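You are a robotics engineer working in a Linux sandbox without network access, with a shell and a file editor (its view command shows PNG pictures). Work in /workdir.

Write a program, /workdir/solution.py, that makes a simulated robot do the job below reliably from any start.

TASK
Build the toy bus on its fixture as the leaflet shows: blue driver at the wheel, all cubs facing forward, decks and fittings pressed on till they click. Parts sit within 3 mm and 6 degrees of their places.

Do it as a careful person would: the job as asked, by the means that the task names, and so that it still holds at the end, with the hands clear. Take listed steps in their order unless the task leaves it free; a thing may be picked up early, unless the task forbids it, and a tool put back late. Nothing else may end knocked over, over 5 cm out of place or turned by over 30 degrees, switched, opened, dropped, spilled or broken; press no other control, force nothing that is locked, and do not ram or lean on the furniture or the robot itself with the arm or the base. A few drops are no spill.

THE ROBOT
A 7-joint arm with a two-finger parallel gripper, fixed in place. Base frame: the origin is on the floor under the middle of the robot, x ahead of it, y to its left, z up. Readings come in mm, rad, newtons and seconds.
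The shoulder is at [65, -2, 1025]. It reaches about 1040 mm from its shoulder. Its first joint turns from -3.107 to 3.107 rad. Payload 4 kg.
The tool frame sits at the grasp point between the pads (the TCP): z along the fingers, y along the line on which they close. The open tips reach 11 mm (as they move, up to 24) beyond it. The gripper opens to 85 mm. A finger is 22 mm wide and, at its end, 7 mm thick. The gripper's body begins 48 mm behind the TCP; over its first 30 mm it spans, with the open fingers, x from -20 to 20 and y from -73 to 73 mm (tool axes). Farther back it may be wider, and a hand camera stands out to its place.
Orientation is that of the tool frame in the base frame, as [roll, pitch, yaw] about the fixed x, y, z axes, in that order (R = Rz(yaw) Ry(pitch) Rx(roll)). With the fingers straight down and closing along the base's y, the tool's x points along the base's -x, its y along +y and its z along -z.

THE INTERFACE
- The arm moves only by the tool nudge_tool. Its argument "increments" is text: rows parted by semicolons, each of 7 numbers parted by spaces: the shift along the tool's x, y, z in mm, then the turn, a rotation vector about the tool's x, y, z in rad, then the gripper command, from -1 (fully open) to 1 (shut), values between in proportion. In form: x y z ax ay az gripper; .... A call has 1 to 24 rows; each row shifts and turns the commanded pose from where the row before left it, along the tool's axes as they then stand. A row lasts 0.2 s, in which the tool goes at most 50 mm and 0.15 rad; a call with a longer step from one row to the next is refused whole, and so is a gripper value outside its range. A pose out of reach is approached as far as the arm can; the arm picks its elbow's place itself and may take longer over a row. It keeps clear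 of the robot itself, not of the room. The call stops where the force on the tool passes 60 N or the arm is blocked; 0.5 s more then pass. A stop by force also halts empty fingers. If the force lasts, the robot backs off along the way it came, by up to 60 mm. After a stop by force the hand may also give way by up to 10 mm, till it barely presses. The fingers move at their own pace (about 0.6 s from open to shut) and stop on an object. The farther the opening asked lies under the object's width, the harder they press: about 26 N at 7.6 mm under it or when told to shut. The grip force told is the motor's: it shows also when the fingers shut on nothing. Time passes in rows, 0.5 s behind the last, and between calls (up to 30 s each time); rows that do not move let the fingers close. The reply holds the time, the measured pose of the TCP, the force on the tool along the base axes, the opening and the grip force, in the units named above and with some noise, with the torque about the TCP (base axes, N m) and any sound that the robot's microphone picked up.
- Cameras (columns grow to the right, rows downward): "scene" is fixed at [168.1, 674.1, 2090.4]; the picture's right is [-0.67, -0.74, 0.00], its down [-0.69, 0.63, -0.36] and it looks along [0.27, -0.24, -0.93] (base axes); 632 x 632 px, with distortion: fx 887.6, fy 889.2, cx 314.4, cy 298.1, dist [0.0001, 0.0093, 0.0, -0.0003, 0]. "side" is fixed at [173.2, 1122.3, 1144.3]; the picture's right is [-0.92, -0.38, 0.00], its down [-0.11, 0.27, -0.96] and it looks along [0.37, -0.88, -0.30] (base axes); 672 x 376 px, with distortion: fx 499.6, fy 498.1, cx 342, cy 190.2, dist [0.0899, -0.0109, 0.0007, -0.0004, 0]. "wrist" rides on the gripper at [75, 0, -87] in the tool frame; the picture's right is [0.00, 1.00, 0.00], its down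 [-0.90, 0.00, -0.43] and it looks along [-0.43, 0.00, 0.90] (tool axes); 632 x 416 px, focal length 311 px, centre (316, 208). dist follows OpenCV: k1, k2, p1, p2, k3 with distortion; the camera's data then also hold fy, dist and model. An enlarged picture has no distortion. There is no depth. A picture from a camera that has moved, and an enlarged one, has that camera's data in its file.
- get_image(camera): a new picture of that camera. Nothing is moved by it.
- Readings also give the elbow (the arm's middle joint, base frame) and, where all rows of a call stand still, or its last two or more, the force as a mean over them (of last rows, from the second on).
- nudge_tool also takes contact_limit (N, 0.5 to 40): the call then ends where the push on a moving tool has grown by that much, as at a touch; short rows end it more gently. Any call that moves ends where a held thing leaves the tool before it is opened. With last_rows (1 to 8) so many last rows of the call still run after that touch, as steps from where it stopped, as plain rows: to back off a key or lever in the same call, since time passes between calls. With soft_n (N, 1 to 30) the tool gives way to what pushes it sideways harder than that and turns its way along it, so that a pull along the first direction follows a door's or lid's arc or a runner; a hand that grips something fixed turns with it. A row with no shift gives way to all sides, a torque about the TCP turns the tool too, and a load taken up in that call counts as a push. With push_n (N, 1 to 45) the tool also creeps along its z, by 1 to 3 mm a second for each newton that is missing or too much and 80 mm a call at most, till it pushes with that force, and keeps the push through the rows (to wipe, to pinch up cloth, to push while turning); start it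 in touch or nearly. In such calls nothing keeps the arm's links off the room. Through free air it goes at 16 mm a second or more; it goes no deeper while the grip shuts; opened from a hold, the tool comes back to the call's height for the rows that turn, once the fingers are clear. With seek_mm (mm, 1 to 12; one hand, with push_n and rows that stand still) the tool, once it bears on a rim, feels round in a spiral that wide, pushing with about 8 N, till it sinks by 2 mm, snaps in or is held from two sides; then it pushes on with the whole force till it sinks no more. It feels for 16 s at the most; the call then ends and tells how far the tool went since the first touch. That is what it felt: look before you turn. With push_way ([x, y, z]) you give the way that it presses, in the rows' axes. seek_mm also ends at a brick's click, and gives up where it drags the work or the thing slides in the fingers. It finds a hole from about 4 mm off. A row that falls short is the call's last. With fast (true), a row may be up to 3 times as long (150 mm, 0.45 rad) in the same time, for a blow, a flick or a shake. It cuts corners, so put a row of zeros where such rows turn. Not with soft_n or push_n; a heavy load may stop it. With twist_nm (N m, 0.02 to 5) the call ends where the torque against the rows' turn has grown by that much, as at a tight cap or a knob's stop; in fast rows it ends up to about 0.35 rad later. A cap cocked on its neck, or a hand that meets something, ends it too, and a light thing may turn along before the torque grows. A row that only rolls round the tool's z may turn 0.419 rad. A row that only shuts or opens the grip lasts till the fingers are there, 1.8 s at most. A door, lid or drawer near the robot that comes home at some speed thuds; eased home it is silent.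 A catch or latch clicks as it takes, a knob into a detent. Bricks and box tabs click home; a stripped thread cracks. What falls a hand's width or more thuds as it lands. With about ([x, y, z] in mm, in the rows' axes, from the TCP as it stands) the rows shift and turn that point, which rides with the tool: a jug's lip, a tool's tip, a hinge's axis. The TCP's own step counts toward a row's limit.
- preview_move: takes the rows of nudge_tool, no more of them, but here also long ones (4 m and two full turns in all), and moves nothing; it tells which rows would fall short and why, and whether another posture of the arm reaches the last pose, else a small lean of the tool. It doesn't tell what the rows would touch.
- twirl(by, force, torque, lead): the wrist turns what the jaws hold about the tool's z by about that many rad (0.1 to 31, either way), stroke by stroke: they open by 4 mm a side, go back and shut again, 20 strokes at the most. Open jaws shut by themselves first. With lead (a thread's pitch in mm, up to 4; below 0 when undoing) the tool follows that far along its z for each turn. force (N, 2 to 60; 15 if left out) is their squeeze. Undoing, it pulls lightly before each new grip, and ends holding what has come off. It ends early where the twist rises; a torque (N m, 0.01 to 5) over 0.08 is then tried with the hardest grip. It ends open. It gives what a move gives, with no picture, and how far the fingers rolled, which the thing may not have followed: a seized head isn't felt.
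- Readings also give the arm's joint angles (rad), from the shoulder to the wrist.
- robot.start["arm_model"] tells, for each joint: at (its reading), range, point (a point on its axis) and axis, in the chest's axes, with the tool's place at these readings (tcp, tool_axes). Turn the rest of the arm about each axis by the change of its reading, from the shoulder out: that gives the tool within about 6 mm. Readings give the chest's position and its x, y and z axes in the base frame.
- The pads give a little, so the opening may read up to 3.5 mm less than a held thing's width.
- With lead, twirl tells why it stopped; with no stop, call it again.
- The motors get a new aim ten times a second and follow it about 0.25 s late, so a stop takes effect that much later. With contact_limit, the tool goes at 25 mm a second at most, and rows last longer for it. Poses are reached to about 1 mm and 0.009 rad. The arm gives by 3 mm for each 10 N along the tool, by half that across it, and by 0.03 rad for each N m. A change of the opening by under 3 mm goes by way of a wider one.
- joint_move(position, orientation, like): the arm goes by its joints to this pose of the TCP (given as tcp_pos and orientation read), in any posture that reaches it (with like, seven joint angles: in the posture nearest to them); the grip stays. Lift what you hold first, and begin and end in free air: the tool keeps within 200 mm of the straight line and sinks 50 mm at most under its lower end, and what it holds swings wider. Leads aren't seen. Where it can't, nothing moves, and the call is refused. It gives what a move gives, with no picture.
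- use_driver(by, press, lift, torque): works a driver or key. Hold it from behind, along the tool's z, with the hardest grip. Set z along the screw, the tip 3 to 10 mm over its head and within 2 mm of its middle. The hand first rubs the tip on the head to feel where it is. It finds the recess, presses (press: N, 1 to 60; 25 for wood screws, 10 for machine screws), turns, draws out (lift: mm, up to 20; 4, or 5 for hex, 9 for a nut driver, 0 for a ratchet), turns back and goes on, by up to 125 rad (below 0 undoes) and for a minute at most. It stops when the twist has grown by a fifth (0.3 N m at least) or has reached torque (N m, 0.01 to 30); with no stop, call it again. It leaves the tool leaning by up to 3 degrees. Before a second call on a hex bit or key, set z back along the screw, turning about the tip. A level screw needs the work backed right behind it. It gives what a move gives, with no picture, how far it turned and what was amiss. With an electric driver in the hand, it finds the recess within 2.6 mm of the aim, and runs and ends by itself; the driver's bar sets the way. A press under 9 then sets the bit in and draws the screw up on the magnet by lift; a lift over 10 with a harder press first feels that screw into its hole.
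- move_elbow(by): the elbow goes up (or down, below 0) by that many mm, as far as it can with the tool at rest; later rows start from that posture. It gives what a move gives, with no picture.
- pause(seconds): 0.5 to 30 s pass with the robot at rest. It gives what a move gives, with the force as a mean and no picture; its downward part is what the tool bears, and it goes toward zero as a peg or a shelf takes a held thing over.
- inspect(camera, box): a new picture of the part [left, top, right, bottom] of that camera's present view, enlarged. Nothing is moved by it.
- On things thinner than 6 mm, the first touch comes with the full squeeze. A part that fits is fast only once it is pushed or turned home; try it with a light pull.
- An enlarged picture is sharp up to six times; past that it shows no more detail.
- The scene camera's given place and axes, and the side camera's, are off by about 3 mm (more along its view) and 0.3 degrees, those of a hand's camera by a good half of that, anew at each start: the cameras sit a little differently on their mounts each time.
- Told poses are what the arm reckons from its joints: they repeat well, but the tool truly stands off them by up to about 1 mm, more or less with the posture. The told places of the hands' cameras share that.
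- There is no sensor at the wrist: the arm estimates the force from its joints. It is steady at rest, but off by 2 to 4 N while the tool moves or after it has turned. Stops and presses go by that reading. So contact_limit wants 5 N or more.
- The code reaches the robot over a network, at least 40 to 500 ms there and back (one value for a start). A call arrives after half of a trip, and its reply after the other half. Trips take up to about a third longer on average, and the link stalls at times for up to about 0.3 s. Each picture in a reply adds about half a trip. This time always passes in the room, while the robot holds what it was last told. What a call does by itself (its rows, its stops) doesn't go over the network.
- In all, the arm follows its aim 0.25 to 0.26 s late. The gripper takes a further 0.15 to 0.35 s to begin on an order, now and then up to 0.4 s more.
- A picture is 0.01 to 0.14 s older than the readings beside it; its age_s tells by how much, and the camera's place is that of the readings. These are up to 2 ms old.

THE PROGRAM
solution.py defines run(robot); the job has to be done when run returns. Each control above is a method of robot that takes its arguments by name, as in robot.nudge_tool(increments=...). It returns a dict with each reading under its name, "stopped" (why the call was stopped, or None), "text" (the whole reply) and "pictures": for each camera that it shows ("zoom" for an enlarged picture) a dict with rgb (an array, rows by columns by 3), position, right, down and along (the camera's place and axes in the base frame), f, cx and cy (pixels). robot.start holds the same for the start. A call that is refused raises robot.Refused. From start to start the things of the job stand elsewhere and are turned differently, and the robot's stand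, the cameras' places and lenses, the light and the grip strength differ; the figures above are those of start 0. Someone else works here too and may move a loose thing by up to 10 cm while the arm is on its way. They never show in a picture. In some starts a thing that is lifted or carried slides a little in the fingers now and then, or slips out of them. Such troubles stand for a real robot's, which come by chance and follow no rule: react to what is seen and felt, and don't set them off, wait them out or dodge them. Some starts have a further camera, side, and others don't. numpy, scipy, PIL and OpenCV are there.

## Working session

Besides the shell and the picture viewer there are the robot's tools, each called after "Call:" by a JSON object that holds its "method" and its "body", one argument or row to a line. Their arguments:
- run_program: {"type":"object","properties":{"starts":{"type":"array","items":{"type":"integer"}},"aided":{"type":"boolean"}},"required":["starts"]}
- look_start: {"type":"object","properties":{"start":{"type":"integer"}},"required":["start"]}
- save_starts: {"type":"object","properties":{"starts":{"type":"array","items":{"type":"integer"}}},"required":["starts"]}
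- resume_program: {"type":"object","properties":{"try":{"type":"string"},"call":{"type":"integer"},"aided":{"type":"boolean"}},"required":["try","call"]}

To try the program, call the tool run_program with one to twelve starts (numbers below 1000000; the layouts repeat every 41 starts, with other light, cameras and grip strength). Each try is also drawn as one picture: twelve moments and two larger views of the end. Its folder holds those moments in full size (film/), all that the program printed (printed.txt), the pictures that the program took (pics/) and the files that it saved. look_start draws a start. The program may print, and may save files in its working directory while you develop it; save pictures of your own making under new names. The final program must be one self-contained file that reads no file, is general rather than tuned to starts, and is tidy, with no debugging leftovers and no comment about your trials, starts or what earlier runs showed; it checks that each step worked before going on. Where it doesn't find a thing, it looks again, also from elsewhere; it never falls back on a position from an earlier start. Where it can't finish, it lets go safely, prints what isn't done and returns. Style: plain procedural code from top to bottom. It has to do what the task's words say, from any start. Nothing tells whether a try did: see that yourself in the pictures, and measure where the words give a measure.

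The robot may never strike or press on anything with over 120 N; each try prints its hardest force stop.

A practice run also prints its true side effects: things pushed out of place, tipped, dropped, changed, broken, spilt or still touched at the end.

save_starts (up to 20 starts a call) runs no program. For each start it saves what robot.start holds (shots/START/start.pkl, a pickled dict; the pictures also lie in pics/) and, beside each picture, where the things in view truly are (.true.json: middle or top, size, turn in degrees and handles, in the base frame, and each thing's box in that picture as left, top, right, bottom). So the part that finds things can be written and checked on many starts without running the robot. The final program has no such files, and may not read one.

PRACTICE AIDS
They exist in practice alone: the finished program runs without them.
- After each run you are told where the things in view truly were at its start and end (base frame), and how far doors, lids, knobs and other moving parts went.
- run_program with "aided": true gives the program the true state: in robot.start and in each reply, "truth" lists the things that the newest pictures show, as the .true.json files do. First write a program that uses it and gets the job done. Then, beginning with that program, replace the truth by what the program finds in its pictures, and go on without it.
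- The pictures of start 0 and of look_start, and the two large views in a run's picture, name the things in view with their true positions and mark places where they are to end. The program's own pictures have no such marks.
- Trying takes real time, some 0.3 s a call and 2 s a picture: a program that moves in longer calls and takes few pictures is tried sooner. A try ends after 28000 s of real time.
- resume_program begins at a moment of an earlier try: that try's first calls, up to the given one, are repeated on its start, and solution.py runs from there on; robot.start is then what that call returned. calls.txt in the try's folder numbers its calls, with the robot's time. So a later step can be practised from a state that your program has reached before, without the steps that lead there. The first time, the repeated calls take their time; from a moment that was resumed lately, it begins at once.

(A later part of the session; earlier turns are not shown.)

```bash
cd /workdir && cat src/50_grip.py
```

```text
# ---------------------------------------------------------------- choosing grips

# The leaflet's steps: the part, its shirt, the part that it goes on, and its place there.
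STEPS = [("chassis", None, "fixture", (0, 0, 16)),
         ("ballast", None, "chassis", (0, 0, 8)),
         *[("wheel set", None, "chassis", (x, 0, -5)) for x in (-52, 52)],
         ("lower deck", None, "chassis", (0, 0, 8)),
         ("steering wheel", None, "lower deck", (41, 0, 30)),
         *[("cub", shirt, "lower deck", (x, 0, 18)) for shirt, x in (("green", -52), ("green", -17), ("blue", 18))],
         ("bonnet", None, "lower deck", (68.5, 0, 30)),
         ("flower", None, "bonnet", (1.4, 0, 15.2)),
         *[("pillar", None, "lower deck", (x, y, 30)) for x in (-76, 44) for y in (-19, 19)],
         ("upper deck", None, "lower deck", (-16, 0, 72)),
         ("windscreen", None, "upper deck", (47.3, 0, 7.8)),
         *[("cub", "orange", "upper deck", (x, 0, 4)) for x in (-39, -6, 27)]]

# Ways to grip: the pinched point, how far the tips go past it, the width there, and the tool's headings.
ALONG, ACROSS, ANY = (0, 180), (90, 270), range(0, 360, 30)
GRIPS = {
    "chassis": [((x, 0, 4.5), 3, 52, ALONG) for x in (0, -12, 12)],
    "ballast": [((0, 0, 9.5), 4, 23.8, ALONG), ((0, 0, 9.5), 4, 39.8, ACROSS)],
    "wheel set": [((0, 0, 20), 10, 75.8, ALONG)],
    "lower deck": [((x, 0, 20), 10, 52, ALONG) for x in (0, -12, 12)],
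    "steering wheel": [((0, 0, 14.4), 4.5, 19, ANY)],
    "cub": [((0, 0, 28.7), 11, 25.2, ALONG)],
    "bonnet": [((-3, 0, 10), 4.5, 47.9, ALONG), ((0, 0, 10), 4.5, 28, ACROSS)],
    "flower": [((0, 0, 12), 4, 17.7, range(0, 360, 36))],
    "pillar": [((0, 0, 34), 8, 11.6, ANY), ((0, 0, 38), 5, 11.6, ANY)],
    "upper deck": [((x, 0, 10), 7, 52, ALONG) for x in (0, -12, 12)],
    "windscreen": [((0, 0, 24), 9, 33.2, ALONG)],
}
# The points at which a part may be pinched only to move it.
PINCHES = {kind: [point for point, *_ in ways[:1]] for kind, ways in GRIPS.items()}
PINCHES.update({kind: [(x, 0, z) for x in (0, -25, 25, -50, 50)]
                for kind, z in (("chassis", 4.5), ("lower deck", 18), ("upper deck", 9))})
PINCHES.update({"ballast": [(0, 0, 6.6)], "wheel set": [(0, y, 20) for y in (0, -33, 33)],
                "steering wheel": [(0, 0, 14.4), (0, 0, 7), (0, 0, 1)], "flower": [(0, 0, 12), (0, 0, 4)],
                "cub": [(0, 0, 28.7), (0, 0, 19), (0, 0, 9)], "pillar": [(0, 0, 34), (0, 0, 22), (0, 0, 6)],
                "windscreen": [(0, 0, z) for z in (24, 18, 12, 5)]})
ROUND = ("steering wheel", "cub", "flower", "pillar")
DECKS = ("chassis", "lower deck", "upper deck")
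CLICKING = ("lower deck", "steering wheel", "bonnet", "flower", "pillar", "upper deck")
HOVER = 32


def grips_of(thing, tilts):
    """Tool poses in an upright thing's frame, tilted about the closing line and kept off its foot."""
    for rank, (point, depth, width, headings) in enumerate(GRIPS[thing["kind"]]):
        for heading, tilt in itertools.product(headings, tilts):
            G = aim(point, heading, level(heading + 90) * tilt) @ pose((0, 0, depth - tip_reach(width)))
            back = max(1.2 - hand_bottom(G, width), 0) / -G[2, 2]
            if back < depth + 11 * abs(np.sin(np.radians(tilt))):
                yield dict(pose=G @ pose((0, 0, -back)), width=width, cost=0.6 * rank + abs(tilt) / 12 + back / 3)


def pinch(thing, tips):
    """The grip with the fingertips at this pose, or None if the pads wouldn't close well on the thing there."""
    shape, tips = SHAPES[thing["kind"]], inverse(thing["T"]) @ tips
    local = apply(inverse(tips), shape["skin"])
    local = local[(np.abs(local[:, 0]) < 11) & (np.abs(local[:, 2] + 19) < 19)]
    if len(local) < 10:
        return None
    a, b = (local[np.abs(local[:, 1] - y) < 0.7].mean(0) for y in (local[:, 1].min(), local[:, 1].max()))
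    width, margin = np.ptp(local[:, 1]), min(11 - max(abs(a[0]), abs(b[0])), -max(a[2], b[2]))
    skew, lever = np.linalg.norm((a - b)[::2]), np.linalg.norm(apply(tips, (a + b) / 2) - shape["middle"])
    if width > 78 or margin < 1.4 or skew > 6:
        return None
    return dict(pose=tips @ pose((0, (a[1] + b[1]) / 2, -tip_reach(width))), width=width,
                cost=0.8 * max(5 - margin, 0) + skew / 3 + lever / 25)


def off_the_table(thing, tips):
    """The fingertips' pose shifted clear of the table: as the thing lies, and also as it would stand."""
    back = pose((0, 0, -tip_reach(30)))
    lacks = STATE["table"] + 1.2 - hand_bottom(tips @ back, 30)
    tips = raised(tips, max(lacks, 0))
    yield tips
    if lacks > -3:
        yield raised(tips, 6)
    lacks = 0.8 - hand_bottom(inverse(thing["T"]) @ tips @ back, 30)
    if 0 < lacks < 20:
        yield pose(lacks * thing["T"][:3, 2]) @ tips


def closing_lines(thing):
    """The directions along which the fingers may close on the thing as it lies."""
    own, is_round = thing["T"][:3, :3].T, thing["kind"] in ROUND
    if is_round and abs(own[2, 2]) < 0.9:
        own = [own[2], unit(np.cross(UP, own[2]))]
    own = [line for line in own if abs(line[2]) < 0.6]
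    lines = own + [unit(line * [1, 1, 0]) for line in own if abs(line[2]) > 0.08]
    lines += [level(bearing(own[0]) + yaw) for yaw in (30, 60, 120, 150) if is_round]
    return lines + [-line for line in lines]


def spare_grips(thing):
    """Tool poses in the thing's frame that serve to move it, however it lies."""
    for y, tilt in itertools.product(closing_lines(thing), range(-56, 57, 8)):
        z = Rotation.from_rotvec(y * tilt, degrees=True).apply(unit(y * y[2] - UP))
        for point, depth in itertools.product(PINCHES[thing["kind"]], (3, 8) if z[2] < -0.5 else ()):
            for tips in off_the_table(thing, pose(apply(thing["T"], point) + depth * z, turn=np.c_[np.cross(y, z), y, z])):
                grip = pinch(thing, tips)
                if grip and hand_bottom(thing["T"] @ grip["pose"], grip["width"]) > STATE["table"] + 0.6:
                    yield dict(grip, cost=grip["cost"] + (tilt / 30) ** 2)


def grips_for_rest(thing, grips, rest):
    """Those of the grips with which the thing can be set down in this pose; unless it may topple, it may fall a little."""
    size, found = np.ptp(SHAPES[thing["kind"]]["corners"], axis=0), []
    for grip in grips:
        tool = rest @ grip["pose"]
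        fall = max(0.8 - hand_bottom(tool, grip["width"]), 0)
        if tool[2, 2] < -0.53 and abs(tool[2, 1]) < 0.27 and fall < (12 if lean_of(rest) > 20 or size[2] < size[0] else 1.5):
            found.append(dict(grip, fall=fall, cost=grip["cost"] + ((180 - lean_of(tool)) / 30) ** 2 + fall / 2))
    return sorted(found, key=lambda grip: grip["cost"])


def rests_of(thing):
    """Poses on the level z = 0 in which to set the thing down: upright, else as it lies, else on another side."""
    shape = SHAPES[thing["kind"]]
    turns = [thing["T"][:3, :3]] + [rest @ pose(yaw=yaw)[:3, :3] for rest in resting_turns(shape)
                                    for yaw in (ANY if thing["kind"] in ROUND else (0, 180))]
    yield np.eye(4)
    for turn in turns:
        rest = come_to_rest(shape, pose(-turn @ shape["middle"], turn=turn), lambda points: 0, (0.1, 0.1, 0.03, 0))
        if 60 < lean_of(rest) < 120:
            yield rest


def near_points(things, place):
    points = cloud(things)
    return points[np.linalg.norm(points[:, :2] - place[:2], axis=1) < 130 + 1.9 * (points[:, 2] - STATE["table"])]


def failures_at(tool):
    """How often a reach with about this tool pose has gone wrong."""
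    return sum(np.abs(untwist(inverse(failed) @ tool)).max() < 9 for failed in STATE["failed reaches"])


def open_grips(thing, grips, obstacles):
    """The grips to which the hand gets, best first, each with the opening that leaves most room."""
    points, found = near_points(obstacles + [thing], middle_of(thing)), []
    for grip in grips:
        tool = thing["T"] @ grip["pose"]
        if in_reach(tool) and in_reach(raised(tool, 55)):
            room, opening = max((clearance(tool, w, points), w) for w in np.minimum(grip["width"] + np.array([12, 7]), 85))
            if room > 2:
                cost = grip["cost"] - min(room, 4.5) + 4 * failures_at(tool)
                found.append(dict(grip, opening=opening, room=room, cost=cost))
    return sorted(found, key=lambda grip: grip["cost"])


def alike(kind, T):
    """The poses in which the part looks as it does at T."""
    return [T @ pose(yaw=yaw) for yaw in range(0, 360, SHAPES[kind]["period"] or 30)]


def best_plan(thing, grips, goals, obstacles, least=1.0):
    """The best of the grips with the one of the goals at which it can set the thing down, or None."""
    plans = []
    for grip, goal in itertools.product(grips, goals):
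        tool = goal @ grip["pose"]
        if in_reach(tool) and in_reach(raised(tool, HOVER + 8)):
            roll, first_roll = polar(tool)[3], polar(thing["T"] @ grip["pose"])[3]
            plans.append(dict(grip, goal=goal, cost=grip["cost"] + (abs(roll) + abs(first_roll)) / 300))
    points, best = near_points(obstacles if plans else [], goals[0][:3, 3]), None
    for plan in sorted(plans, key=lambda plan: plan["cost"]):
        if best and best["cost"] <= plan["cost"]:
            break
        room = min(clearance(plan["goal"] @ plan["pose"], plan["width"] + slack, points) for slack in (0, 6))
        plan["cost"] += max(4 - room, 0)
        if room > least and (not best or plan["cost"] < best["cost"]):
            best = plan
    return best


def fixed_things():
    return [thing for thing in STATE["things"] if thing["kind"] in FURNITURE or thing.get("built")]


def loose_things():
    return others(*fixed_things())


def the(kind):
    return next(thing for thing in STATE["things"] if thing["kind"] == kind)


def whole_bus():
    """The parts as they will stand in the end."""
    poses, parts = {"fixture": the("fixture")["T"]}, []
    for kind, _, support, place in STEPS:
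        poses[kind] = poses[support] @ pose(place)
        parts.append(dict(kind=kind, T=poses[kind]))
    return parts


def fitting_plan(thing, goal, obstacles):
    """A plan to take the thing straight to its place on the bus, or None."""
    grips = open_grips(thing, grips_of(thing, range(-36, 37, 12)), obstacles)
    return best_plan(thing, grips, alike(thing["kind"], goal), obstacles)


def stands(thing):
    return lean_of(thing["T"]) < 4 and lies_on_table(thing, STATE["table"])


def next_grips(thing):
    """The grips with which the thing would be taken from the table: to its place, or to stand it up."""
    if stands(thing):
        return list(grips_of(thing, range(-24, 25, 12)))
    return grips_for_rest(thing, spare_grips(thing), np.eye(4))[:20]


def stays_in_reach(thing, grips, obstacles):
    """Whether the hand would still get to the thing with the whole bus standing."""
    return any(grip["room"] > 3.5 for grip in open_grips(thing, grips, obstacles + whole_bus()))


def table_room(thing, poses):
    """How much bare table there would be round the thing in each of these poses."""
    top, bare = STATE["table view"], STATE["bare table"].astype(np.uint8)
    for other in others(thing):
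        blot(bare, top, other)
    room = np.pad(distance_transform_edt(bare)[1:-1, 1:-1], 1).astype(np.float32) / 0.8
    footprints = np.array([apply(T, SHAPES[thing["kind"]]["skin"][::25]) for T in poses])
    footprints[..., 2] = STATE["table"]
    return sample(room, project(top, footprints)).min(1)


def table_spot(azimuth, distance):
    return np.r_[(STATE["shoulder"] + level(azimuth) * distance)[:2], STATE["table"]]


def parking_plan(thing, grips, shunned=()):
    """A plan to set the thing on a free and handy spot, far from the shunned things, with one of the grips, or None."""
    spots = [table_spot(azimuth, distance) for azimuth in range(-60, 91, 4) for distance in range(350, 640, 25)]
    spots = [spot for spot in spots if all(np.linalg.norm(spot - middle_of(other)) > 200 for other in shunned)]
    for rest in rests_of(thing):
        usable = grips_for_rest(thing, grips, rest)[:12]
        later = next_grips(dict(thing, T=pose(spots[0]) @ rest)) if usable else []
        if not later:
            continue
        goals = [pose(spot, yaw) @ rest for spot in spots for yaw in ANY]
        room = table_room(thing, goals)
        cost = [np.linalg.norm(goal[:3, 3] - thing["T"][:3, 3]) for goal in goals] + 12 * np.maximum(40 - room, 0)
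        for k in [k for k in np.argsort(cost) if room[k] > 8][:450]:
            plan = best_plan(thing, usable, [goals[k]], others(thing), 5)
            if plan and stays_in_reach(dict(thing, T=goals[k]), later, others(thing)):
                return plan
    return None


def moving_plan(thing, obstacles, shunned=()):
    """A plan to pick the thing up in any way and park it, or None."""
    return parking_plan(thing, open_grips(thing, spare_grips(thing), obstacles), shunned)


def ways_to_slide(thing, obstacles):
    """The headings along which the thing can slide over free ground to where a grip is open, with the lengths."""
    def detour(turn):
        askew = abs(wrap(turn - 90, 180)) if thing["kind"] in DECKS else 0
        return abs(wrap(yaw_of(thing["T"]) + turn - bearing(STATE["shoulder"] - middle_of(thing)))) + 1.5 * askew

    ground, own = relief(obstacles, STATE["table"]), skin_of(thing)
    grips = sorted(spare_grips(thing), key=lambda grip: grip["cost"])
    for heading in yaw_of(thing["T"]) + np.array(sorted(range(0, 360, 15), key=detour)):
        for length in range(30, 250, 10):
            moved = dict(thing, T=pose(level(heading) * length) @ thing["T"])
            if (ground(own + level(heading) * (length + 8)) > own[:, 2] + 3).any():
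                break
            fits = length % 20 == 0 and table_room(thing, [moved["T"]])[0] > 3
            if fits and open_grips(moved, grips[:20] + grips[20::12], obstacles):
                yield heading, length + 10
                break


def raking_paths(thing, heading, length):
    """Openings and tool paths that set the fingertips behind the thing and draw it along the heading.

    Behind a deck that lies far off, the hand begins with a strong lean and rights itself on the way.
    """
    def tool_at(shift, tilt):
        T = aim(middle_of(thing) + way * shift, heading + roll, level(heading + 90) * tilt + way * aside)
        T = T @ pose((0, 0, -tip_reach(opening)))
        return raised(T, height - hand_bottom(T, opening))

    way, own, deck = level(heading), skin_of(thing), thing["kind"] in DECKS
    height = max(own[:, 2].min(), STATE["table"]) + 2
    hands = list(itertools.product([12], (180, 0, 90, 270), (0, 20, -20, 40, -40)))
    if deck:
        height = max(height, np.percentile(own[:, 2], 75) - 9)
        hands = [(60, 180, 0), (60, 0, 0), *itertools.product([0], (180, 0), (0, 12, -12, 24, -24))]
    for (opening, roll, aside), tilt in itertools.product(hands, (12, 0, 24, -15, 36, -30, 42, 47, 52)):
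        if tool_at(0, tilt)[2, 3] < height + 30 and in_reach(tool_at(-20, tilt)):
            backs = (back for back in range(10, 150, 3) if clearance(tool_at(-back, tilt), opening, own) > 3)
            for back in itertools.islice(backs, 1):
                yield opening, [tool_at(step - back, max(tilt - 0.2 * step * deck, min(tilt, 12)))
                                for step in range(0, length + 1, 5)]


def raking_plan(thing, obstacles):
    """A plan to draw the thing to where it can be gripped, or None."""
    points = cloud(obstacles)[::2]
    for heading, length in ways_to_slide(thing, obstacles):
        for opening, path in raking_paths(thing, heading, length):
            if not failures_at(path[0]) and all(in_reach(T) and clearance(T, opening, points) > 2
                                                for T in [raised(path[0], 40), *path[::2]]):
                return dict(path=path, opening=opening, way=level(heading))
    return None


def in_the_way(thing, plan):
    """The loose things that the hand would touch in following the plan."""
    return [other for other in loose_things() if plan and other is not thing and
            (clearance(thing["T"] @ plan["pose"], plan["opening"], skin_of(other)) < 2.5
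             or clearance(plan["goal"] @ plan["pose"], plan["width"] + 6, skin_of(other)) < 1.5)]
```

```bash
cd /workdir && cat src/60_handle.py src/70_job.py
```

```text
# ---------------------------------------------------------------- handling the parts

def fit(thing, views, span, slack, axes=np.eye(3), guess=None):
    """The thing's pose as the views show it, within the span of where it is thought to be, and the agreement."""
    shape, near = SHAPES[thing["kind"]], as_blockers(around(thing))
    T = search(shape, thing["T"] if guess is None else guess, views, span, near, axes)
    return refine(shape, T, views, slack, near, axes)


def ranked(thing, fits, views):
    """The fits, those first that the views bear out best."""
    shape, near = SHAPES[thing["kind"]], as_blockers(around(thing))
    return sorted(fits, key=lambda pair: -evidence(shape, pair[0], views, near))


def best_way_round(thing, T, views, slack):
    """The best fit among the pose's turns about the thing's own upright line."""
    shape, near = SHAPES[thing["kind"]], as_blockers(around(thing))
    yaws = range(0, shape["period"] or 1, 15 if thing["kind"] in ROUND else 180)
    return ranked(thing, [refine(shape, turned(shape, T, yaw), views, slack, near) for yaw in yaws], views)[0]


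def strewn(shape, T, span, count, axes=np.eye(3)):
    """Poses strewn within the span round T."""
    frame = pivot(shape, T, axes)
    return [frame @ twist(step) @ inverse(frame) @ T for step in RANDOM.uniform(-1, 1, (count, 6)) * span]


def fit_freely(thing, guesses, views):
    """The best fit in any posture that can be reached from these guesses."""
    shape, ground = SHAPES[thing["kind"]], relief(others(thing), STATE["table"])
    span, slack = np.array([3, 3, 3, 4, 4, 4]), (3, 3, 3, 6, 6, 6)
    fits = ranked(thing, [fit(thing, views, span, slack, guess=T) for T in guesses], views)
    for share, keep in ((1, 3), (0.6, 2), (0.3, 1)):
        starts = [T for best, _ in fits[:keep] for T in strewn(shape, best, share * np.array([6, 6, 12, 15, 15, 15]), 8)]
        starts[::2] = [come_to_rest(shape, T, ground) for T in starts[::2]]
        fits = ranked(thing, fits[:keep] + [fit(thing, views, span, slack, guess=T) for T in starts], views)
        flipped = fits[0][0] @ pose(shape["middle"]) @ twist([0, 0, 0, 180, 0, 0]) @ pose(-shape["middle"])
        rivals = [best_way_round(thing, T, views, slack) for T in (fits[0][0], flipped)]
        fits[0] = ranked(thing, [fits[0], *rivals], views)[0]
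    return righted(shape, fits[0][0]), fits[0][1]


def forget(thing, why):
    STATE.update(things=others(thing), stale=True)
    raise Setback("the %s %s" % (thing["kind"], why))


def look_over(thing):
    """Measures a loose thing and its neighbours with the hand camera."""
    kind, shape, views = thing["kind"], SHAPES[thing["kind"]], two_views(thing, 28)
    slack, floor = (3, 3, 1.5, 0, 0, 8), thing["T"][2, 3]
    T, agreement = best_way_round(thing, fit(thing, views, (6, 6, 2, 0, 0, 10), slack)[0], views, slack)
    if agreement < 0.45 or not stands(thing):
        seed, floor = np.r_[middle_of(thing)[:2], corners_of(thing)[:, 2].min()], STATE["table"]
        found = [best_near(kind, views[0], seed, others(thing), rest) for rest in resting_turns(shape)]
        T, agreement = fit_freely(thing, [T, thing["T"]] + [guess["T"] for guess in found if guess["score"]], views)
    if lean_of(T) < 4 and abs(T[2, 3] - floor) < 2.5:
        T = refine(shape, pose(T[:3, 3], yaw_of(T)), views, slack, as_blockers(around(thing)))[0]
        T[2, 3] = floor
    if agreement < 0.33:
        STATE["mistaken"].append(thing)
        forget(thing, "isn't where it was")
    thing.update(T=T, measured=True)
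    if kind == "cub":
        votes = [shirt_votes(T, view, as_blockers(around(thing))) for view in views]
        thing["shirt"] = {name: sum(vote[name] for vote in votes) for name in SHIRTS}
    for other in around(thing, 20):
        if other["kind"] not in FURNITURE and not other.get("built"):
            T, agreement = fit(other, views, (4, 4, 0, 0, 0, 0), (2, 2, 0, 0, 0, 2))
            if agreement > 0.5:
                other["T"] = T


def settle(goal):
    """Goes to the goal and corrects what the arm misses it by."""
    for _ in range(3):
        go(goal)
        if np.abs(untwist(inverse(goal) @ STATE["tool"]) / [1, 1, 2, 1, 1, 0.6]).max() < 0.4:
            break


def lower(goal):
    """Goes down to the goal gently; tells by how much a touch kept the tool short of it."""
    reply = move(goal, stride=2.5, contact_limit=7)
    return STATE["tool"][2, 3] - goal[2, 3] if reply["stopped"] else 0.0


def press(goal, force):
    """Goes down to the goal, ever slower, and on till it pushes with that force; the hand then eases off."""
    rises = [25, 20, 16, 13, 10.5, 8, 6, 4, *np.arange(2.5, -0.6 * force - 3, -force / 8)]
    height = STATE["aimed"][2, 3] - goal[2, 3]
    if not move(*[raised(goal, rise) for rise in rises if rise < height - 0.5], contact_limit=force)["stopped"]:
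        move(goal)


def reach_for(thing, plan):
    """Brings the open fingers down beside the thing, after a last look from just above it."""
    set_grip(plan["opening"])
    tool = thing["T"] @ plan["pose"]
    above = max(corners_of(thing)[:, 2].max() + 8 - hand_bottom(tool, plan["opening"]), 15)
    travel(raised(tool, above))
    T, agreement = fit(thing, [hand_view(corners_of(thing))], (4, 4, 0, 0, 0, 0), (2, 2, 0, 0, 0, 0.5))
    if agreement < 0.28:
        forget(thing, "has been moved")
    thing["T"], tool = T, T @ plan["pose"]
    go(raised(tool, above))
    if lower(tool) > 1.5:
        forget(thing, "stopped the fingers on their way down")


def holding():
    """Whether something keeps the fingers from closing as far as they are told."""
    return STATE["width"] > 42.5 * (1 - STATE["grip"]) + 2


def fit_in_hand(hold, tries):
    """How the held thing seems to sit in the fingers, and the agreement; it has slid only if that fits far better."""
    thing = STATE["held"]
    shape, view, near = SHAPES[thing["kind"]], hand_view(corners_of(thing)), as_blockers(around(thing))
    start, axes, rolls = view["tool"] @ hold, view["tool"][:3, :3], thing["kind"] in ROUND and shape["period"] > 0
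    best = refine(shape, start, [view], (3, 0.3, 3, 0, 3, 0), near, axes)
    most = 1.15 * evidence(shape, best[0], [view], near)
    for guess in strewn(shape, raised(start, -2), (4, 0, 6, 0, 12, 30 * rolls), tries, axes):
        T, agreement = fit(thing, [view], (3, 0, 4, 0, 6, 10 * rolls), (3, 0.3, 3, rolls, 6, 6 * rolls), axes, guess)
        slide = untwist(inverse(pivot(shape, start, axes)) @ T @ inverse(start) @ pivot(shape, start, axes))
        worth = evidence(shape, T, [view], near) * (1 - np.abs(slide) @ [0.01, 0.01, 0.005, 0.003, 0.003, 0.002])
        if worth > most:
            best, most = (T, agreement), worth
    return inverse(view["tool"]) @ best[0], best[1]


def pick(thing, plan):
    """Grips the thing and lifts it; a glance beforehand lets it be found again if it falls."""
    STATE["earlier view"] = glance(ASIDE)
    STATE["failed reaches"].append(thing["T"] @ plan["pose"])
    reach_for(thing, plan)
    set_grip(plan["width"] - 14)
    if not holding() or abs(STATE["width"] - plan["width"]) > (3.5 if stands(thing) else 6):
        set_grip(plan["opening"])
        forget(thing, "isn't between the fingers as it should be")
    STATE["failed reaches"].pop()
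    missed = untwist(inverse(STATE["tool"]) @ thing["T"] @ plan["pose"]) * [1, 0, 1, 0, 1, 0]
    STATE.update(held=thing, hold=twist(missed) @ inverse(plan["pose"]), plan=dict(plan, goal=thing["T"], fall=0))
    STATE["seeming"] = fit_in_hand(STATE["hold"], 0)[0]
    go(raised(STATE["aimed"], 20))


def look_in_hand():
    """Compares the held thing with how it looked before, and allows for what it has slid."""
    kind, (now, agreement) = STATE["held"]["kind"], fit_in_hand(STATE["seeming"], 24)
    if not holding() or agreement < 0.3:
        raise Setback("the %s can't be made out in the fingers" % kind)
    sights = [unit(apply(T, SHAPES[kind]["corners"]) - CAMERA[:3, 3]) for T in (now, STATE["seeming"])]
    if np.linalg.norm(sights[0] - sights[1], axis=1).mean() > 0.005 or abs(yaw_of(inverse(now) @ STATE["seeming"])) > 2.5:
        STATE.update(hold=now @ inverse(STATE["seeming"]) @ STATE["hold"], seeming=now)


def let_go(width):
    STATE["held"] = None
    set_grip(width)
    move(raised(STATE["aimed"], 25))


def set_down(thing, plan):
    """Carries the held thing to the plan's goal, lowers it till it rests and lets it go."""
    tool = raised(plan["goal"], plan["fall"]) @ inverse(STATE["hold"])
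    travel(raised(tool, HOVER))
    press(tool, 6)
    thing.update(T=plan["goal"], measured=False)
    thing.pop("place", None)
    let_go(max(plan["opening"], STATE["width"] + 7))


def rake(thing, plan):
    """Draws the thing along the table with the fingertips."""
    path, way, tips = plan["path"], plan["way"], (0, 0, tip_reach(plan["opening"]))
    set_grip(plan["opening"])
    travel(raised(path[0], 40))
    STATE["failed reaches"].append(path[0])
    if lower(path[0]) > 1.5:
        forget(thing, "stopped the fingers on their way down")
    move(*path, stride=6, contact_limit=18)
    drawn = max((apply(STATE["tool"], tips) - apply(path[0], tips)) @ way - 5, 0)
    thing.update(T=pose(way * drawn) @ thing["T"], measured=False)
    move(pose(-3 * way) @ STATE["aimed"], raised(STATE["aimed"], 40))


def shift_one(things, shunned=()):
    """Takes the next measure to park the first of the things that can be gripped; tells whether there is one."""
    for thing in things:
        plan = moving_plan(thing, others(thing), shunned)
        if plan and thing.get("measured"):
            pick(thing, plan)
            set_down(thing, plan)
            STATE["earlier view"] = None
        elif plan:
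            look_over(thing)
        if plan:
            return True
    return False


def make_way(thing, goal):
    """Takes one measure toward a grip on the thing: moves what is in the way, the thing itself, or a neighbour."""
    def distance(other):
        return np.linalg.norm(middle_of(other) - middle_of(thing))

    direct, moving = fitting_plan(thing, goal, fixed_things()), moving_plan(thing, fixed_things())
    if shift_one(in_the_way(thing, direct) + [thing] + in_the_way(thing, moving)):
        return
    plan = raking_plan(thing, others(thing))
    if plan:
        rake(thing, plan)
    elif not shift_one(sorted((other for other in loose_things() if 0 < distance(other) < 170), key=distance), [thing]):
        forget(thing, "offers no grip")


# ---------------------------------------------------------------- putting the parts on the bus

def insert(thing, goal):
    """Sets the held thing into its place and presses it home; a part that should click is held till it does."""
    clicks, clicking = STATE["clicks"], thing["kind"] in CLICKING
    for _ in range(2):
        travel(raised(goal @ inverse(STATE["hold"]), HOVER))
        look_in_hand()
        tool = goal @ inverse(STATE["hold"])
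        settle(raised(tool, HOVER))
        press(tool, 9)
        seated = thing["T"][2, 3] < goal[2, 3] + 2.6
        if seated and clicking and STATE["clicks"] == clicks:
            press(tool, 16)
        if STATE["clicks"] > clicks or (seated and holding() and not clicking):
            return
    STATE["unchecked"] = True
    raise Setback("the %s doesn't go into its place" % thing["kind"])


def press_with_fingertips(thing):
    """Presses on the middle of a part that sits in its place, till it clicks."""
    opening = 30 if thing["kind"] in DECKS else 0
    set_grip(opening)
    points, own = cloud(others(thing)), skin_of(thing)
    tools = [aim([*thing["T"][:2, 3], 0], yaw_of(thing["T"]) + heading) for heading in (ALONG if opening else ANY)]
    top = own[np.linalg.norm(own[:, :2] - thing["T"][:2, 3], axis=1) < 20, 2].max()
    tools = [raised(tool, top + tip_reach(opening)) for tool in tools]
    tool = max(tools, key=lambda tool: in_reach(tool) * clearance(tool, opening, points))
    travel(raised(tool, 12))
    press(tool, 25)
    move(raised(STATE["aimed"], 30))
    set_grip(60)


def misfit(thing, T):
    """How far a built thing at T is from its place; 1 is as much as is let pass."""
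    off = untwist(inverse(thing["place"]) @ T)
    off[5] = wrap(off[5], SHAPES[thing["kind"]]["period"] or 1)
    return np.max(np.abs(off) / [2, 2, 2.8, 4.5, 4.5, 3.5])


def riders(thing):
    """The parts that have been built on the thing."""
    return [other for other in fixed_things() if other.get("built") and other["built"][2] == thing["kind"]]


def check_fit(thing):
    """Takes a close look at a built thing; if it sits wrong, and nothing holds it, it counts as loose again."""
    views, slack = two_views(thing, 14), (2, 2, 2, 2, 2, 5)
    free = thing["kind"] not in CLICKING and not riders(thing)
    T, agreement = best_way_round(thing, fit(thing, views, (3, 3, 3, 0, 0, 5), slack)[0], views, slack)
    if free and (agreement < 0.4 or misfit(thing, T) > 1):
        T, agreement = fit_freely(thing, [T, thing["T"]], views)
    if agreement > 0.3 and misfit(thing, T) < 1:
        T = pose([*T[:2, 3], thing["place"][2, 3]], yaw_of(T))
        thing["T"] = T @ twist(untwist(inverse(T) @ thing["T"]) / 2) if thing["kind"] in DECKS else T
    elif free:
        STATE["unchecked"] = True
        if agreement < 0.33:
            forget(thing, "isn't in its place")
        thing.update(T=T, built=None)
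        raise Setback("the %s doesn't sit right" % thing["kind"])


def check_bus():
    """Looks over the topmost deck and all that stands on it; after a pop, what had clicked is pressed again."""
    for deck in [thing for kind in DECKS for thing in fixed_things() if thing["kind"] == kind][-1:]:
        for thing in [deck] + riders(deck):
            if STATE["popped"] and thing["kind"] in CLICKING:
                press_with_fingertips(thing)
        check_fit(deck)
        views = two_views(deck, 40)
        for thing in riders(deck):
            if thing["kind"] not in CLICKING:
                T, agreement = fit(thing, views, (2, 2, 2, 0, 0, 8), (2, 2, 2, 2, 2, 5))
                if agreement < 0.45 or misfit(thing, T) > 1:
                    check_fit(thing)
    STATE.update(unchecked=False, popped=False)


def fit_on(thing, plan, step):
    pick(thing, plan)
    insert(thing, plan["goal"])
    let_go(STATE["width"] + 6)
    thing.update(built=step, T=plan["goal"], place=plan["goal"])
    check_fit(thing)
    STATE["earlier view"] = None


# ---------------------------------------------------------------- the job

def begin(robot):
    model = robot.start["arm_model"]
    points = np.array(model["point"])
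    STATE.clear()
    STATE.update({"robot": robot, "grip": -1.0, "held": None, "clicks": 0, "popped": False, "things": [],
                  "mistaken": [], "failed reaches": [], "stale": True, "unchecked": False, "earlier view": None,
                  "wound up": True, "table": 740.0, "mount": np.eye(4), "scene mount": np.eye(4),
                  "wrist view": make_view(robot.start["pictures"]["wrist"]),
                  "scene view": make_view(robot.start["pictures"]["scene"]),
                  "shoulder": points[1] + robot.start["chest position"],
                  "arm lengths": np.linalg.norm(points[[3, 5]] - points[[1, 3]], axis=1),
                  "hand length": np.linalg.norm(model["tcp"] - points[5])})
    note(robot.start)
    STATE["aimed"] = STATE["tool"]


def find_in(view, middle, radius, fallen):
    found = find_things(view, middle, radius, STATE["things"], fallen, STATE["mistaken"])
    for thing in STATE["things"]:
        if thing["kind"] == "cub" and "shirt" not in thing:
            thing["shirt"] = shirt_votes(thing["T"], view)
    return found


def still_there(thing, view):
    shape, near = SHAPES[thing["kind"]], as_blockers(around(thing))
    covered = hidden(skin_of(thing)[::10], view["pose"][:3, 3], near).mean() > 0.5
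    return covered or judge(shape, thing["T"], view, near)[1] > 0.3


def lookouts():
    """Tool poses from which the hand camera sees round the bus and over the table, each with the spot it looks at."""
    found = [(tool, thing["T"][:3, 3]) for thing in STATE["things"]
             if thing["kind"] == "fixture" and thing.get("measured") for tool, _ in viewpoints(thing, 190)[::2]]
    for azimuth, distance in itertools.product(range(60, -31, -30), (400, 580)):
        found.append((from_polar([distance, azimuth, STATE["table"] + 215, 0, 0, -12]), table_spot(azimuth, distance + 60)))
    return found


def take_stock():
    """Finds what is lacking: with the scene camera and the arm on either side, then with the hand camera."""
    again = bool(STATE["things"])
    for azimuth in (ASIDE, 100):
        view = survey(azimuth)
        if azimuth == ASIDE:
            STATE["things"] = fixed_things() + [thing for thing in loose_things() if still_there(thing, view)]
        found = find_in(view, np.array([600, 200, STATE["table"]]), 650, again)
        if azimuth == ASIDE:
            STATE["table view"], STATE["bare table"] = found
        if not lacking(STATE["things"]):
            break
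    for tool, middle in lookouts() if lacking(STATE["things"]) else ():
        if lacking(STATE["things"]):
            travel(tool)
            find_in(hand_view(middle + box(-130, 130, -130, 130, 0, 1)), middle, 190, again)
    STATE["stale"] = False


def next_part(kind, shirt):
    """The loose part that suits the step best: likeliest in colour, then nearest to the fixture."""
    def lead(thing):
        return thing["shirt"][shirt] - max(thing["shirt"][name] for name in SHIRTS if name != shirt) if shirt else 0

    parts = [thing for thing in loose_things() if thing["kind"] == kind and (lead(thing) >= 0 or not thing.get("measured"))]
    return min(parts, default=None, key=lambda thing: (-np.clip(round(lead(thing) * 20), -1, 1), from_fixture(thing)))


def from_fixture(thing):
    return np.linalg.norm(thing["T"][:2, 3] - the("fixture")["T"][:2, 3])


def hemmed_in():
    """The small parts that stand too near the fixture to be gripped once the bus is tall."""
    return [thing for thing in loose_things() if thing["kind"] not in DECKS and from_fixture(thing) < 150
            and stands(thing) and not stays_in_reach(thing, next_grips(thing), [])]


def strays():
    """The loose things that have toppled or lie on others, topmost first; not those that are all but in place."""
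    things = [thing for thing in loose_things()
              if not stands(thing) and ("place" not in thing or lean_of(inverse(thing["place"]) @ thing["T"]) > 8)]
    return sorted(things, key=lambda thing: -middle_of(thing)[2])


def open_steps():
    return [step for step in STEPS if not any(thing.get("built") is step for thing in STATE["things"])]


def advance(step):
    """Takes the next measure toward a step of the leaflet."""
    kind, shirt, support, place = step
    if not any(thing["kind"] == "fixture" for thing in STATE["things"]) or not next_part(kind, shirt):
        STATE["stale"] = True
        raise Setback("the %s or the fixture isn't to be found" % kind)
    thing, goal = next_part(kind, shirt), the(support)["T"] @ pose(place)
    if not the("fixture").get("measured"):
        calibrate(the("fixture"))
    elif shift_one(strays()):
        return
    elif STATE["unchecked"]:
        check_bus()
    elif kind == "pillar" and shift_one(hemmed_in()):
        return
    elif not thing.get("measured"):
        look_over(thing)
    elif lean_of(thing["T"]) < 8 and (plan := fitting_plan(thing, goal, others(thing))):
        fit_on(thing, plan, step)
        STATE["unchecked"] = not open_steps() or open_steps()[0][0] in DECKS or STATE["popped"]
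    else:
        make_way(thing, goal)


def recover():
    """Empties the hand: what it still holds is parked on the table, or else put back."""
    thing, plan = STATE["held"], STATE["plan"]
    if holding():
        set_down(thing, parking_plan(thing, [dict(plan, pose=inverse(STATE["hold"]))]) or plan)
    else:
        STATE.update(held=None, things=others(thing), stale=True, unchecked=True)
        set_grip(60)


def unwind():
    """Lifts the hand well clear and brings the joints to the posture in which the arm works, with the elbow up."""
    STATE["wound up"] = False
    move(*cruising(STATE["aimed"], 260, 500))
    azimuth = polar(STATE["tool"])[1]
    goal = from_polar([400, azimuth, STATE["shoulder"][2] + 30, 0, 0, 0])
    if height_of(STATE["tool"]) > 200:
        note(STATE["robot"].joint_move(position=goal[:3, 3].tolist(),
                                       orientation=Rotation.from_matrix(goal[:3, :3]).as_euler("xyz").tolist(),
                                       like=[float(np.radians(azimuth)), 0.3, 0, 1.5, 0, 1.3, 0]))
        STATE["aimed"] = STATE["tool"]


def run(robot):
    begin(robot)
    setbacks = []
    for turn in range(300):
        hopeless = turn > 290 or any(setbacks.count(setback) > 5 for setback in setbacks)
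        try:
            if STATE["wound up"]:
                unwind()
            elif STATE["held"]:
                recover()
            elif hopeless or not (open_steps() or STATE["unchecked"]):
                park(ASIDE)
                break
            elif STATE["stale"]:
                take_stock()
            elif open_steps():
                advance(open_steps()[0])
            else:
                check_bus()
        except (Setback, robot.Refused) as setback:
            print("Setback:", setback)
            setbacks.append((len(open_steps()), str(setback)))
            if setbacks.count(setbacks[-1]) > 8:
                break
            move(raised(STATE["aimed"], 40))
    print("Not done: " + ", ".join(step[0] for step in open_steps()) if open_steps() else "The bus is built.")
```

```bash
cd /workdir && cat dev/dbg.py; cat dev/lg.sh; cat dev/lib1.py; ls runs | tail -15; ls runs/026_start90 | head; for r in runs/026_*; do echo "== $r"; cat $r/printed.txt | grep -i -E "setback|built|not done" ; done
```

```text
# ======== development hooks
import pickle, time, traceback, copy, sys, builtins
np.set_printoptions(precision=2,suppress=True,linewidth=200)
PICS=[0]; MAXPICS=520; LOG=[]; CALLS=[0]; LAST=[None]; SNAPS={}; TEXT=[]
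def log(*a): TEXT.append(' '.join(str(x) for x in a))
def print(*a,**k):
    log('!!',*a); builtins.print('[%d]'%CALLS[0],*a)
def slim(v): return {k:(slim(x) if k=='changes' else x) for k,x in v.items() if k not in ('rgb','slopes','bare','seen')}
class Spy:
    def __init__(s,r): s.r=r; s.start=r.start; s.Refused=r.Refused; LAST[0]=r.start
    def __getattr__(s,n):
        f=getattr(s.r,n)
        def g(**k):
            CALLS[0]+=1; PICS[0]+=n in('inspect','get_image')
            assert PICS[0]<MAXPICS,'too many pictures'
            r=f(**k); LAST[0]=r if 'time_s' in r else LAST[0]
            if n not in ('inspect','get_image'):
                extra=[l for l in r['text'].split('\n') if l.split(':')[0] not in ('time_s','tcp_pos','orientation','force','torque','gripper_width','gripper_force','joint angles','elbow','chest position','chest axes','mean force') and not l.startswith('joints allow')]
                if extra or n not in ('nudge_tool','pause'): log('    [%d]'%CALLS[0],n if n!='nudge_tool' else '',' | '.join(extra)[:260],'tcp',np.array(r['tcp_pos']),'w',r['gripper_width'],'' if n=='nudge_tool' and 'changed by' in r['text'] else np.array(r['joint angles']))
            return r
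        return g
def wrapper(name):
    def deco(f):
        old=globals()[name]
        def g(*a,**k): return f(old,*a,**k)
        globals()[name]=g
    return deco
def caller(): return [f.name for f in traceback.extract_stack()[:-1] if f.name not in ('g','w','<listcomp>','<genexpr>','<lambda>','caller','logfit')]
@wrapper('enlarged')
def w(old,*a,**k):
    v=old(*a,**k); v['call']=CALLS[0]; return v
def logfit(who,thing,views,T,a,axes=np.eye(3),**k):
    fr=pivot(SHAPES[thing['kind']],thing['T'],axes)
    log('  fit[%d] %s %s a=%.2f d='%(CALLS[0],who,thing['kind'],a),untwist(inverse(fr)@T@inverse(thing['T'])@fr))
    LOG.append(dict(who=who,kind=thing['kind'],T0=thing['T'],T=T,a=a,views=[slim(v) for v in views],near=[(t['kind'],t['T']) for t in around(thing)],axes=axes,**k))
@wrapper('fit')
def w(old,thing,views,*a,**k):
    T,s=old(thing,views,*a,**k); who=caller()[-1]
    if who in ('reach_for','check_bus'): logfit(who,thing,views,T,s)
    return T,s
@wrapper('best_way_round')
def w(old,thing,T,views,slack):
    T,s=old(thing,T,views,slack); who=caller()[-1]
    if who!='fit_freely': logfit(who,thing,views,T,s)
    return T,s
@wrapper('fit_freely')
def w(old,thing,guesses,views):
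    T,s=old(thing,guesses,views); logfit('FREE '+caller()[-1],thing,views,T,s); log('     lean %.0f bottom %.1f'%(lean_of(T),bottom_of(thing['kind'],T)-STATE['table'])); return T,s
VIEW=[None]
@wrapper('hand_view')
def w(old,*a,**k):
    VIEW[0]=old(*a,**k); return VIEW[0]
@wrapper('fit_in_hand')
def w(old,hold,tries):
    h,s=old(hold,tries); v=VIEW[0]; logfit('in_hand',dict(STATE['held'],T=v['tool']@hold),[v],v['tool']@h,s,v['tool'][:3,:3]); LOG[-1]['near']=[(t['kind'],t['T']) for t in around(STATE['held'])]; return h,s
def save():
    pickle.dump(dict(log=LOG,snaps=SNAPS),open('dbg.pkl','wb')); open('log.txt','w').write('\n'.join(TEXT)+'\n')
def snap():
    SNAPS[CALLS[0]]=copy.deepcopy({k:(slim(v) if k.endswith('view') and v else v) for k,v in STATE.items() if k not in ('robot','bare table')})
SEEN=[None]
@wrapper('advance')
def w(old,step):
    if SEEN[0] is not step:
        SEEN[0]=step
        log('STEP',STEPS.index(step),step,'call',CALLS[0],'t=%.0f'%LAST[0]['time_s'],'cpu %.0f'%time.process_time())
    snap(); return old(step)
@wrapper('recover')
def w(old):
    snap(); log('RECOVER call',CALLS[0],'holding',holding(),STATE['width']); return old()
@wrapper('check_bus')
def w(old):
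    snap(); log(' check_bus call',CALLS[0]); return old()
@wrapper('take_stock')
def w(old):
    snap(); before=list(STATE['things']); c=CALLS[0]; old()
    (print if before else log)('STOCK call',c,'-',CALLS[0],'lacking',lacking(STATE['things']),'gone',[t['kind'] for t in before if not any(t is u for u in STATE['things'])],'new',['%s %s %.2f%s'%(t['kind'],t['T'][:3,3].round().astype(int).tolist(),t['score'],' LEAN %.0f'%lean_of(t['T']) if lean_of(t['T'])>5 else '') for t in STATE['things'] if not any(t is u for u in before) and (before or t['score']<0.5)])
@wrapper('calibrate')
def w(old,f):
    old(f); log('mount',untwist(STATE['mount']),'table %.2f'%STATE['table'],'fixture',f['T'][:3,3],'%.2f'%yaw_of(f['T']))
@wrapper('pick')
def w(old,thing,plan):
    log('  pick' if 'fit_on' in caller() else '  SHIFT',thing['kind'],thing['T'][:3,3],'yaw %.1f lean %.0f'%(yaw_of(thing['T']),lean_of(thing['T'])),'tilt %.0f'%(180-lean_of(thing['T']@plan['pose'])),'w %.1f %.1f'%(plan['width'],plan['opening']),'room %.1f'%plan['room'],'to',plan['goal'][:3,3],'lean %.0f'%lean_of(plan['goal']),{k:round(float(v),2) for k,v in thing.get('shirt',{}).items()} or '')
    old(thing,plan); log('  held w=%.1f f=%.1f'%(STATE['width'],LAST[0]['gripper_force']))
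@wrapper('look_in_hand')
def w(old):
    h=STATE['hold']; old()
    if h is not STATE['hold']: log('  SLID',untwist(STATE['hold']@inverse(h)))
@wrapper('press')
def w(old,goal,force):
    old(goal,force); log('  pressed %d: off'%force,STATE['tool'][:3,3]-goal[:3,3],'F',np.array(LAST[0]['force']))
@wrapper('rake')
def w(old,thing,plan):
    path=plan['path']; log('  RAKE',thing['kind'],thing['T'][:3,3],plan['opening'],polar(path[0]),polar(path[-1]),len(path)); old(thing,plan); log('  raked to',thing['T'][:3,3])
@wrapper('run')
def w(old,robot):
    try: old(Spy(robot))
    except Exception: print(traceback.format_exc())
    print('END pics',PICS[0],'t=%.0f'%LAST[0]['time_s'],'cpu %.0f'%time.process_time())
    save()
#!/bin/bash
f=/workdir/runs/$1/log.txt; [ -f $f ] || f=/workdir/runs/$1/printed.txt
sed -e 's/the force on the tool changed by as much as was asked.*tool got/TOUCH/' $f | cut -c1-${2:-230}
import copy
exec(open('/workdir/dev/v.py').read())
def restore(d,call=None):
    c=max(k for k in d['snaps'] if call is None or k<=call)
    STATE.clear(); STATE.update(copy.deepcopy(d['snaps'][c]))
    STATE.setdefault("failed reaches",[]); STATE.setdefault("wound up",False)
    for t in STATE['things']:
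        if t.get('built'): t['built']=next(s for s in STEPS if s==t['built'])
    return c
def picfiles(d): return sorted(glob.glob(d['dir']+'/pics/*.png'),key=lambda f:int(f.split('/')[-1].split('_')[0]))
def pview(f,m=np.eye(4)):
    j=json.load(open(f[:-3]+'json')); j['rgb']=cv2.imread(f)[:,:,::-1].copy(); return make_view(j,m)
def surveys(d):
    fs=picfiles(d); sc=lambda f: json.load(open(f[:-3]+'json'))['position']
    return [i for i,f in enumerate(fs[:-9]) if f.endswith('scene.png') and not f.endswith('000_scene.png') and fs[i+1].endswith('zoom.png') and np.allclose(sc(f),sc(fs[i+1]),atol=1)]
def survey_of(d,n):
    fs=picfiles(d); ss=surveys(d); k=ss[n]; whole=pview(fs[k],STATE['scene mount'])
    v=stitch([pview(f) for f in fs[k+1:k+10]],whole)
    gl=[i for i in range(3,k) if fs[i].endswith('scene.png') and i not in ss]
    if gl: v['changes']=changes(whole,pview(fs[gl[-1]],STATE['scene mount']))
    return v
def plain_of(d):
    now=dict(STATE); c=sorted(d['snaps'])[1]; restore(d,c); th=STATE['things']; STATE.update(now)
    STATE['table view'],STATE['bare table']=find_things(survey_of(d,0) if 0 else dict(survey_of(d,0),pose=pview(picfiles(d)[surveys(d)[0]])['pose']),np.array([600,200,740]),650,th)
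    STATE['table view']['pose']=pose(STATE['table view']['pose'][:3,3]+the('fixture')['T'][:3,3]-[t for t in th if t['kind']=='fixture'][0]['T'][:3,3],turn=STATE['table view']['pose'][:3,:3])
024_start62
024_start95
025_start54
026_start100
026_start101
026_start136
026_start143
026_start63
026_start68
026_start82
026_start84
026_start87
026_start90
026_start93
026_start94
calls.txt
dbg.pkl
film
film.png
log.txt
pics
printed.txt
solution.py
== runs/026_start100
[758] The bus is built.
== runs/026_start101
[737] The bus is built.
== runs/026_start136
[225] Setback: the arm was stopped in row 10: the held thing left the tool; the commanded pose is now the measured one
[829] The bus is built.
== runs/026_start143
[373] Setback: the bonnet doesn't go into its place
[814] The bus is built.
== runs/026_start63
[301] Setback: the arm was stopped in row 11: the held thing left the tool; the commanded pose is now the measured one
[397] Setback: the cub can't be made out in the fingers
[931] The bus is built.
== runs/026_start68
[732] The bus is built.
== runs/026_start82
[732] The bus is built.
== runs/026_start84
[201] Setback: the arm was stopped in row 8: the held thing left the tool; the commanded pose is now the measured one
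[440] Setback: the arm was stopped in row 8: the held thing left the tool; the commanded pose is now the measured one
[842] The bus is built.
== runs/026_start87
[791] The bus is built.
== runs/026_start90
[723] Setback: the cub doesn't sit right
[778] The bus is built.
== runs/026_start93
[827] The bus is built.
== runs/026_start94
[776] The bus is built.
```

```bash
cd /workdir && dev/lg.sh 026_start90 | grep -v move_elbow | tail -60
```

```text
  fit[615] in_hand windscreen a=0.77 d= [ 0.21  0.17  0.27  0.   -1.35 -0.  ]
  held w=34.1 f=41.4
  fit[618] in_hand windscreen a=0.81 d= [ 0.52  0.06 -0.63  0.   -0.51 -0.  ]
    [622]  stopped in row 19: TOUCH tcp [549.5 207.9 882.7] w 34.1 
  pressed 9: off [-0.18 -0.01 -1.  ] F [0.  1.5 1.4]
  fit[629] check_fit windscreen a=0.72 d= [-0.11 -0.09 -0.51 -0.06 -0.1   0.04]
STEP 17 ('cub', 'orange', 'upper deck', (-39, 0, 4)) call 629 t=1273 cpu 118
  fit[636] look_over cub a=0.74 d= [-0.14 -0.48  0.1  -0.   -0.   -0.78]
  pick cub [505.11 103.1  741.31] yaw 52.0 lean 0 tilt 0 w 25.2 37.2 room 5.7 to [549.74 294.62 841.61] lean 0 {'blue': 0.0, 'green': 0.0, 'orange': 1.65}
  fit[642] reach_for cub a=0.75 d= [ 0.16  0.22  0.   -0.    0.   -0.05]
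  fit[647] in_hand cub a=0.52 d= [-0.52 -0.25  0.8   0.    0.18 -0.  ]
  held w=25.2 f=40.7
  fit[651] in_hand cub a=0.69 d= [-0.16 -0.02  0.38  1.16  0.33  1.01]
    [654]  stopped in row 19: TOUCH tcp [550.8 295.4 883.2] w 25.2 
  pressed 9: off [ 1.06  0.26 -0.7 ] F [ 0.  -0.6  1.2]
  fit[662] check_fit cub a=0.68 d= [-1.21 -0.3   0.52  0.32 -0.21  0.04]
STEP 18 ('cub', 'orange', 'upper deck', (-6, 0, 4)) call 662 t=1342 cpu 128
  fit[669] look_over cub a=0.70 d= [ 0.22  0.62  0.5  -0.   -0.   -1.34]
  pick cub [682.11  54.4  741.31] yaw -139.9 lean 0 tilt 0 w 25.2 37.2 room 5.7 to [549.72 261.62 841.61] lean 0 {'blue': 0.0, 'green': 0.0, 'orange': 1.64}
  fit[675] reach_for cub a=0.75 d= [ 0.01 -0.23  0.    0.   -0.   -0.  ]
  fit[680] in_hand cub a=0.67 d= [ 0.16  0.13  1.05 -0.    0.35 -0.  ]
  held w=25.2 f=40.7
  fit[683] in_hand cub a=0.64 d= [-0.07  0.03  0.12 -0.    0.17  0.  ]
    [687]  stopped in row 17: TOUCH tcp [549.5 262.3 883.2] w 25.2 
  pressed 9: off [-0.22  0.16 -0.2 ] F [1.2 0.1 2.6]
  fit[695] check_fit cub a=0.69 d= [ 0.2   0.23  0.37  0.24 -0.26  0.5 ]
STEP 19 ('cub', 'orange', 'upper deck', (27, 0, 4)) call 695 t=1410 cpu 137
  fit[701] look_over cub a=0.67 d= [-0.47  0.19  0.4  -0.   -0.    0.41]
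  pick cub [712.67 -59.98 741.31] yaw -64.7 lean 0 tilt 0 w 25.2 37.2 room 5.7 to [549.69 228.62 841.61] lean 0 {'blue': 0.0, 'green': 0.0, 'orange': 1.6}
  fit[706] reach_for cub a=0.74 d= [-0.05  0.05  0.   -0.   -0.    0.01]
  fit[711] in_hand cub a=0.71 d= [-0.03  0.01  0.55 -0.    0.06 -0.  ]
  held w=25.2 f=41.0
  fit[714] in_hand cub a=0.66 d= [-0.04  0.01  0.14 -0.   -0.05 -0.  ]
    [716]  stopped in row 18: TOUCH tcp [549.3 227.9 882.2] w 25.2 
  pressed 9: off [-0.39  0.09 -0.7 ] F [1.1 0.1 1. ]
  fit[723] check_fit cub a=0.69 d= [ 0.11 -0.2   0.43  0.07 -0.12  4.2 ]
  fit[723] FREE check_fit cub a=0.69 d= [ 0.13 -0.25  0.42 -0.27 -0.18  4.22]
     lean 0 bottom 100.7
!! Setback: the cub doesn't sit right
 check_bus call 724
  fit[731] check_fit upper deck a=0.84 d= [-0.04  0.05  0.1   0.39  0.34  0.24]
  fit[737] check_bus cub a=0.68 d= [ 0.57  0.07  0.36 -0.74 -0.4   0.61]
  fit[737] check_bus cub a=0.67 d= [-0.06  0.19  0.87  0.28  0.17 -0.7 ]
  fit[737] check_bus windscreen a=0.85 d= [-0.54 -0.02 -0.16 -1.13  0.17  0.38]
  pick cub [549.84 228.27 842.03] yaw -85.8 lean 0 tilt 0 w 25.2 37.2 room 5.7 to [549.7  228.67 841.61] lean 0 {'blue': 0.0, 'green': 0.0, 'orange': 1.6}
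  fit[744] reach_for cub a=0.72 d= [ 0.25  0.19  0.    0.   -0.   -0.04]
  fit[749] in_hand cub a=0.60 d= [ 0.09 -0.    1.06  0.    0.88  0.  ]
  held w=25.2 f=40.2
  fit[752] in_hand cub a=0.70 d= [-0.33 -0.01  0.54  0.    0.08  0.  ]
    [756]  stopped in row 17: TOUCH tcp [550.2 227.9 883.6] w 25.2 
  pressed 9: off [0.5  0.21 0.32] F [ 0.7 -0.1  2.2]
  fit[763] check_fit cub a=0.67 d= [ 0.11  0.02  0.36 -0.02 -0.2  -0.22]
 check_bus call 763
  fit[770] check_fit upper deck a=0.82 d= [ 0.12 -0.04  0.12  0.31  0.21  0.21]
  fit[776] check_bus cub a=0.65 d= [-0.34  0.33 -0.14  1.41 -0.36  0.05]
  fit[776] check_bus cub a=0.66 d= [ 0.44  0.03 -0.2  -0.82 -0.2   0.53]
  fit[776] check_bus cub a=0.67 d= [-0.09  0.17  0.32  0.43  0.04 -0.74]
  fit[776] check_bus windscreen a=0.82 d= [-0.61 -0.27 -0.82 -1.47  0.22  0.31]
!! The bus is built.
!! END pics 204 t=1612 cpu 203
```

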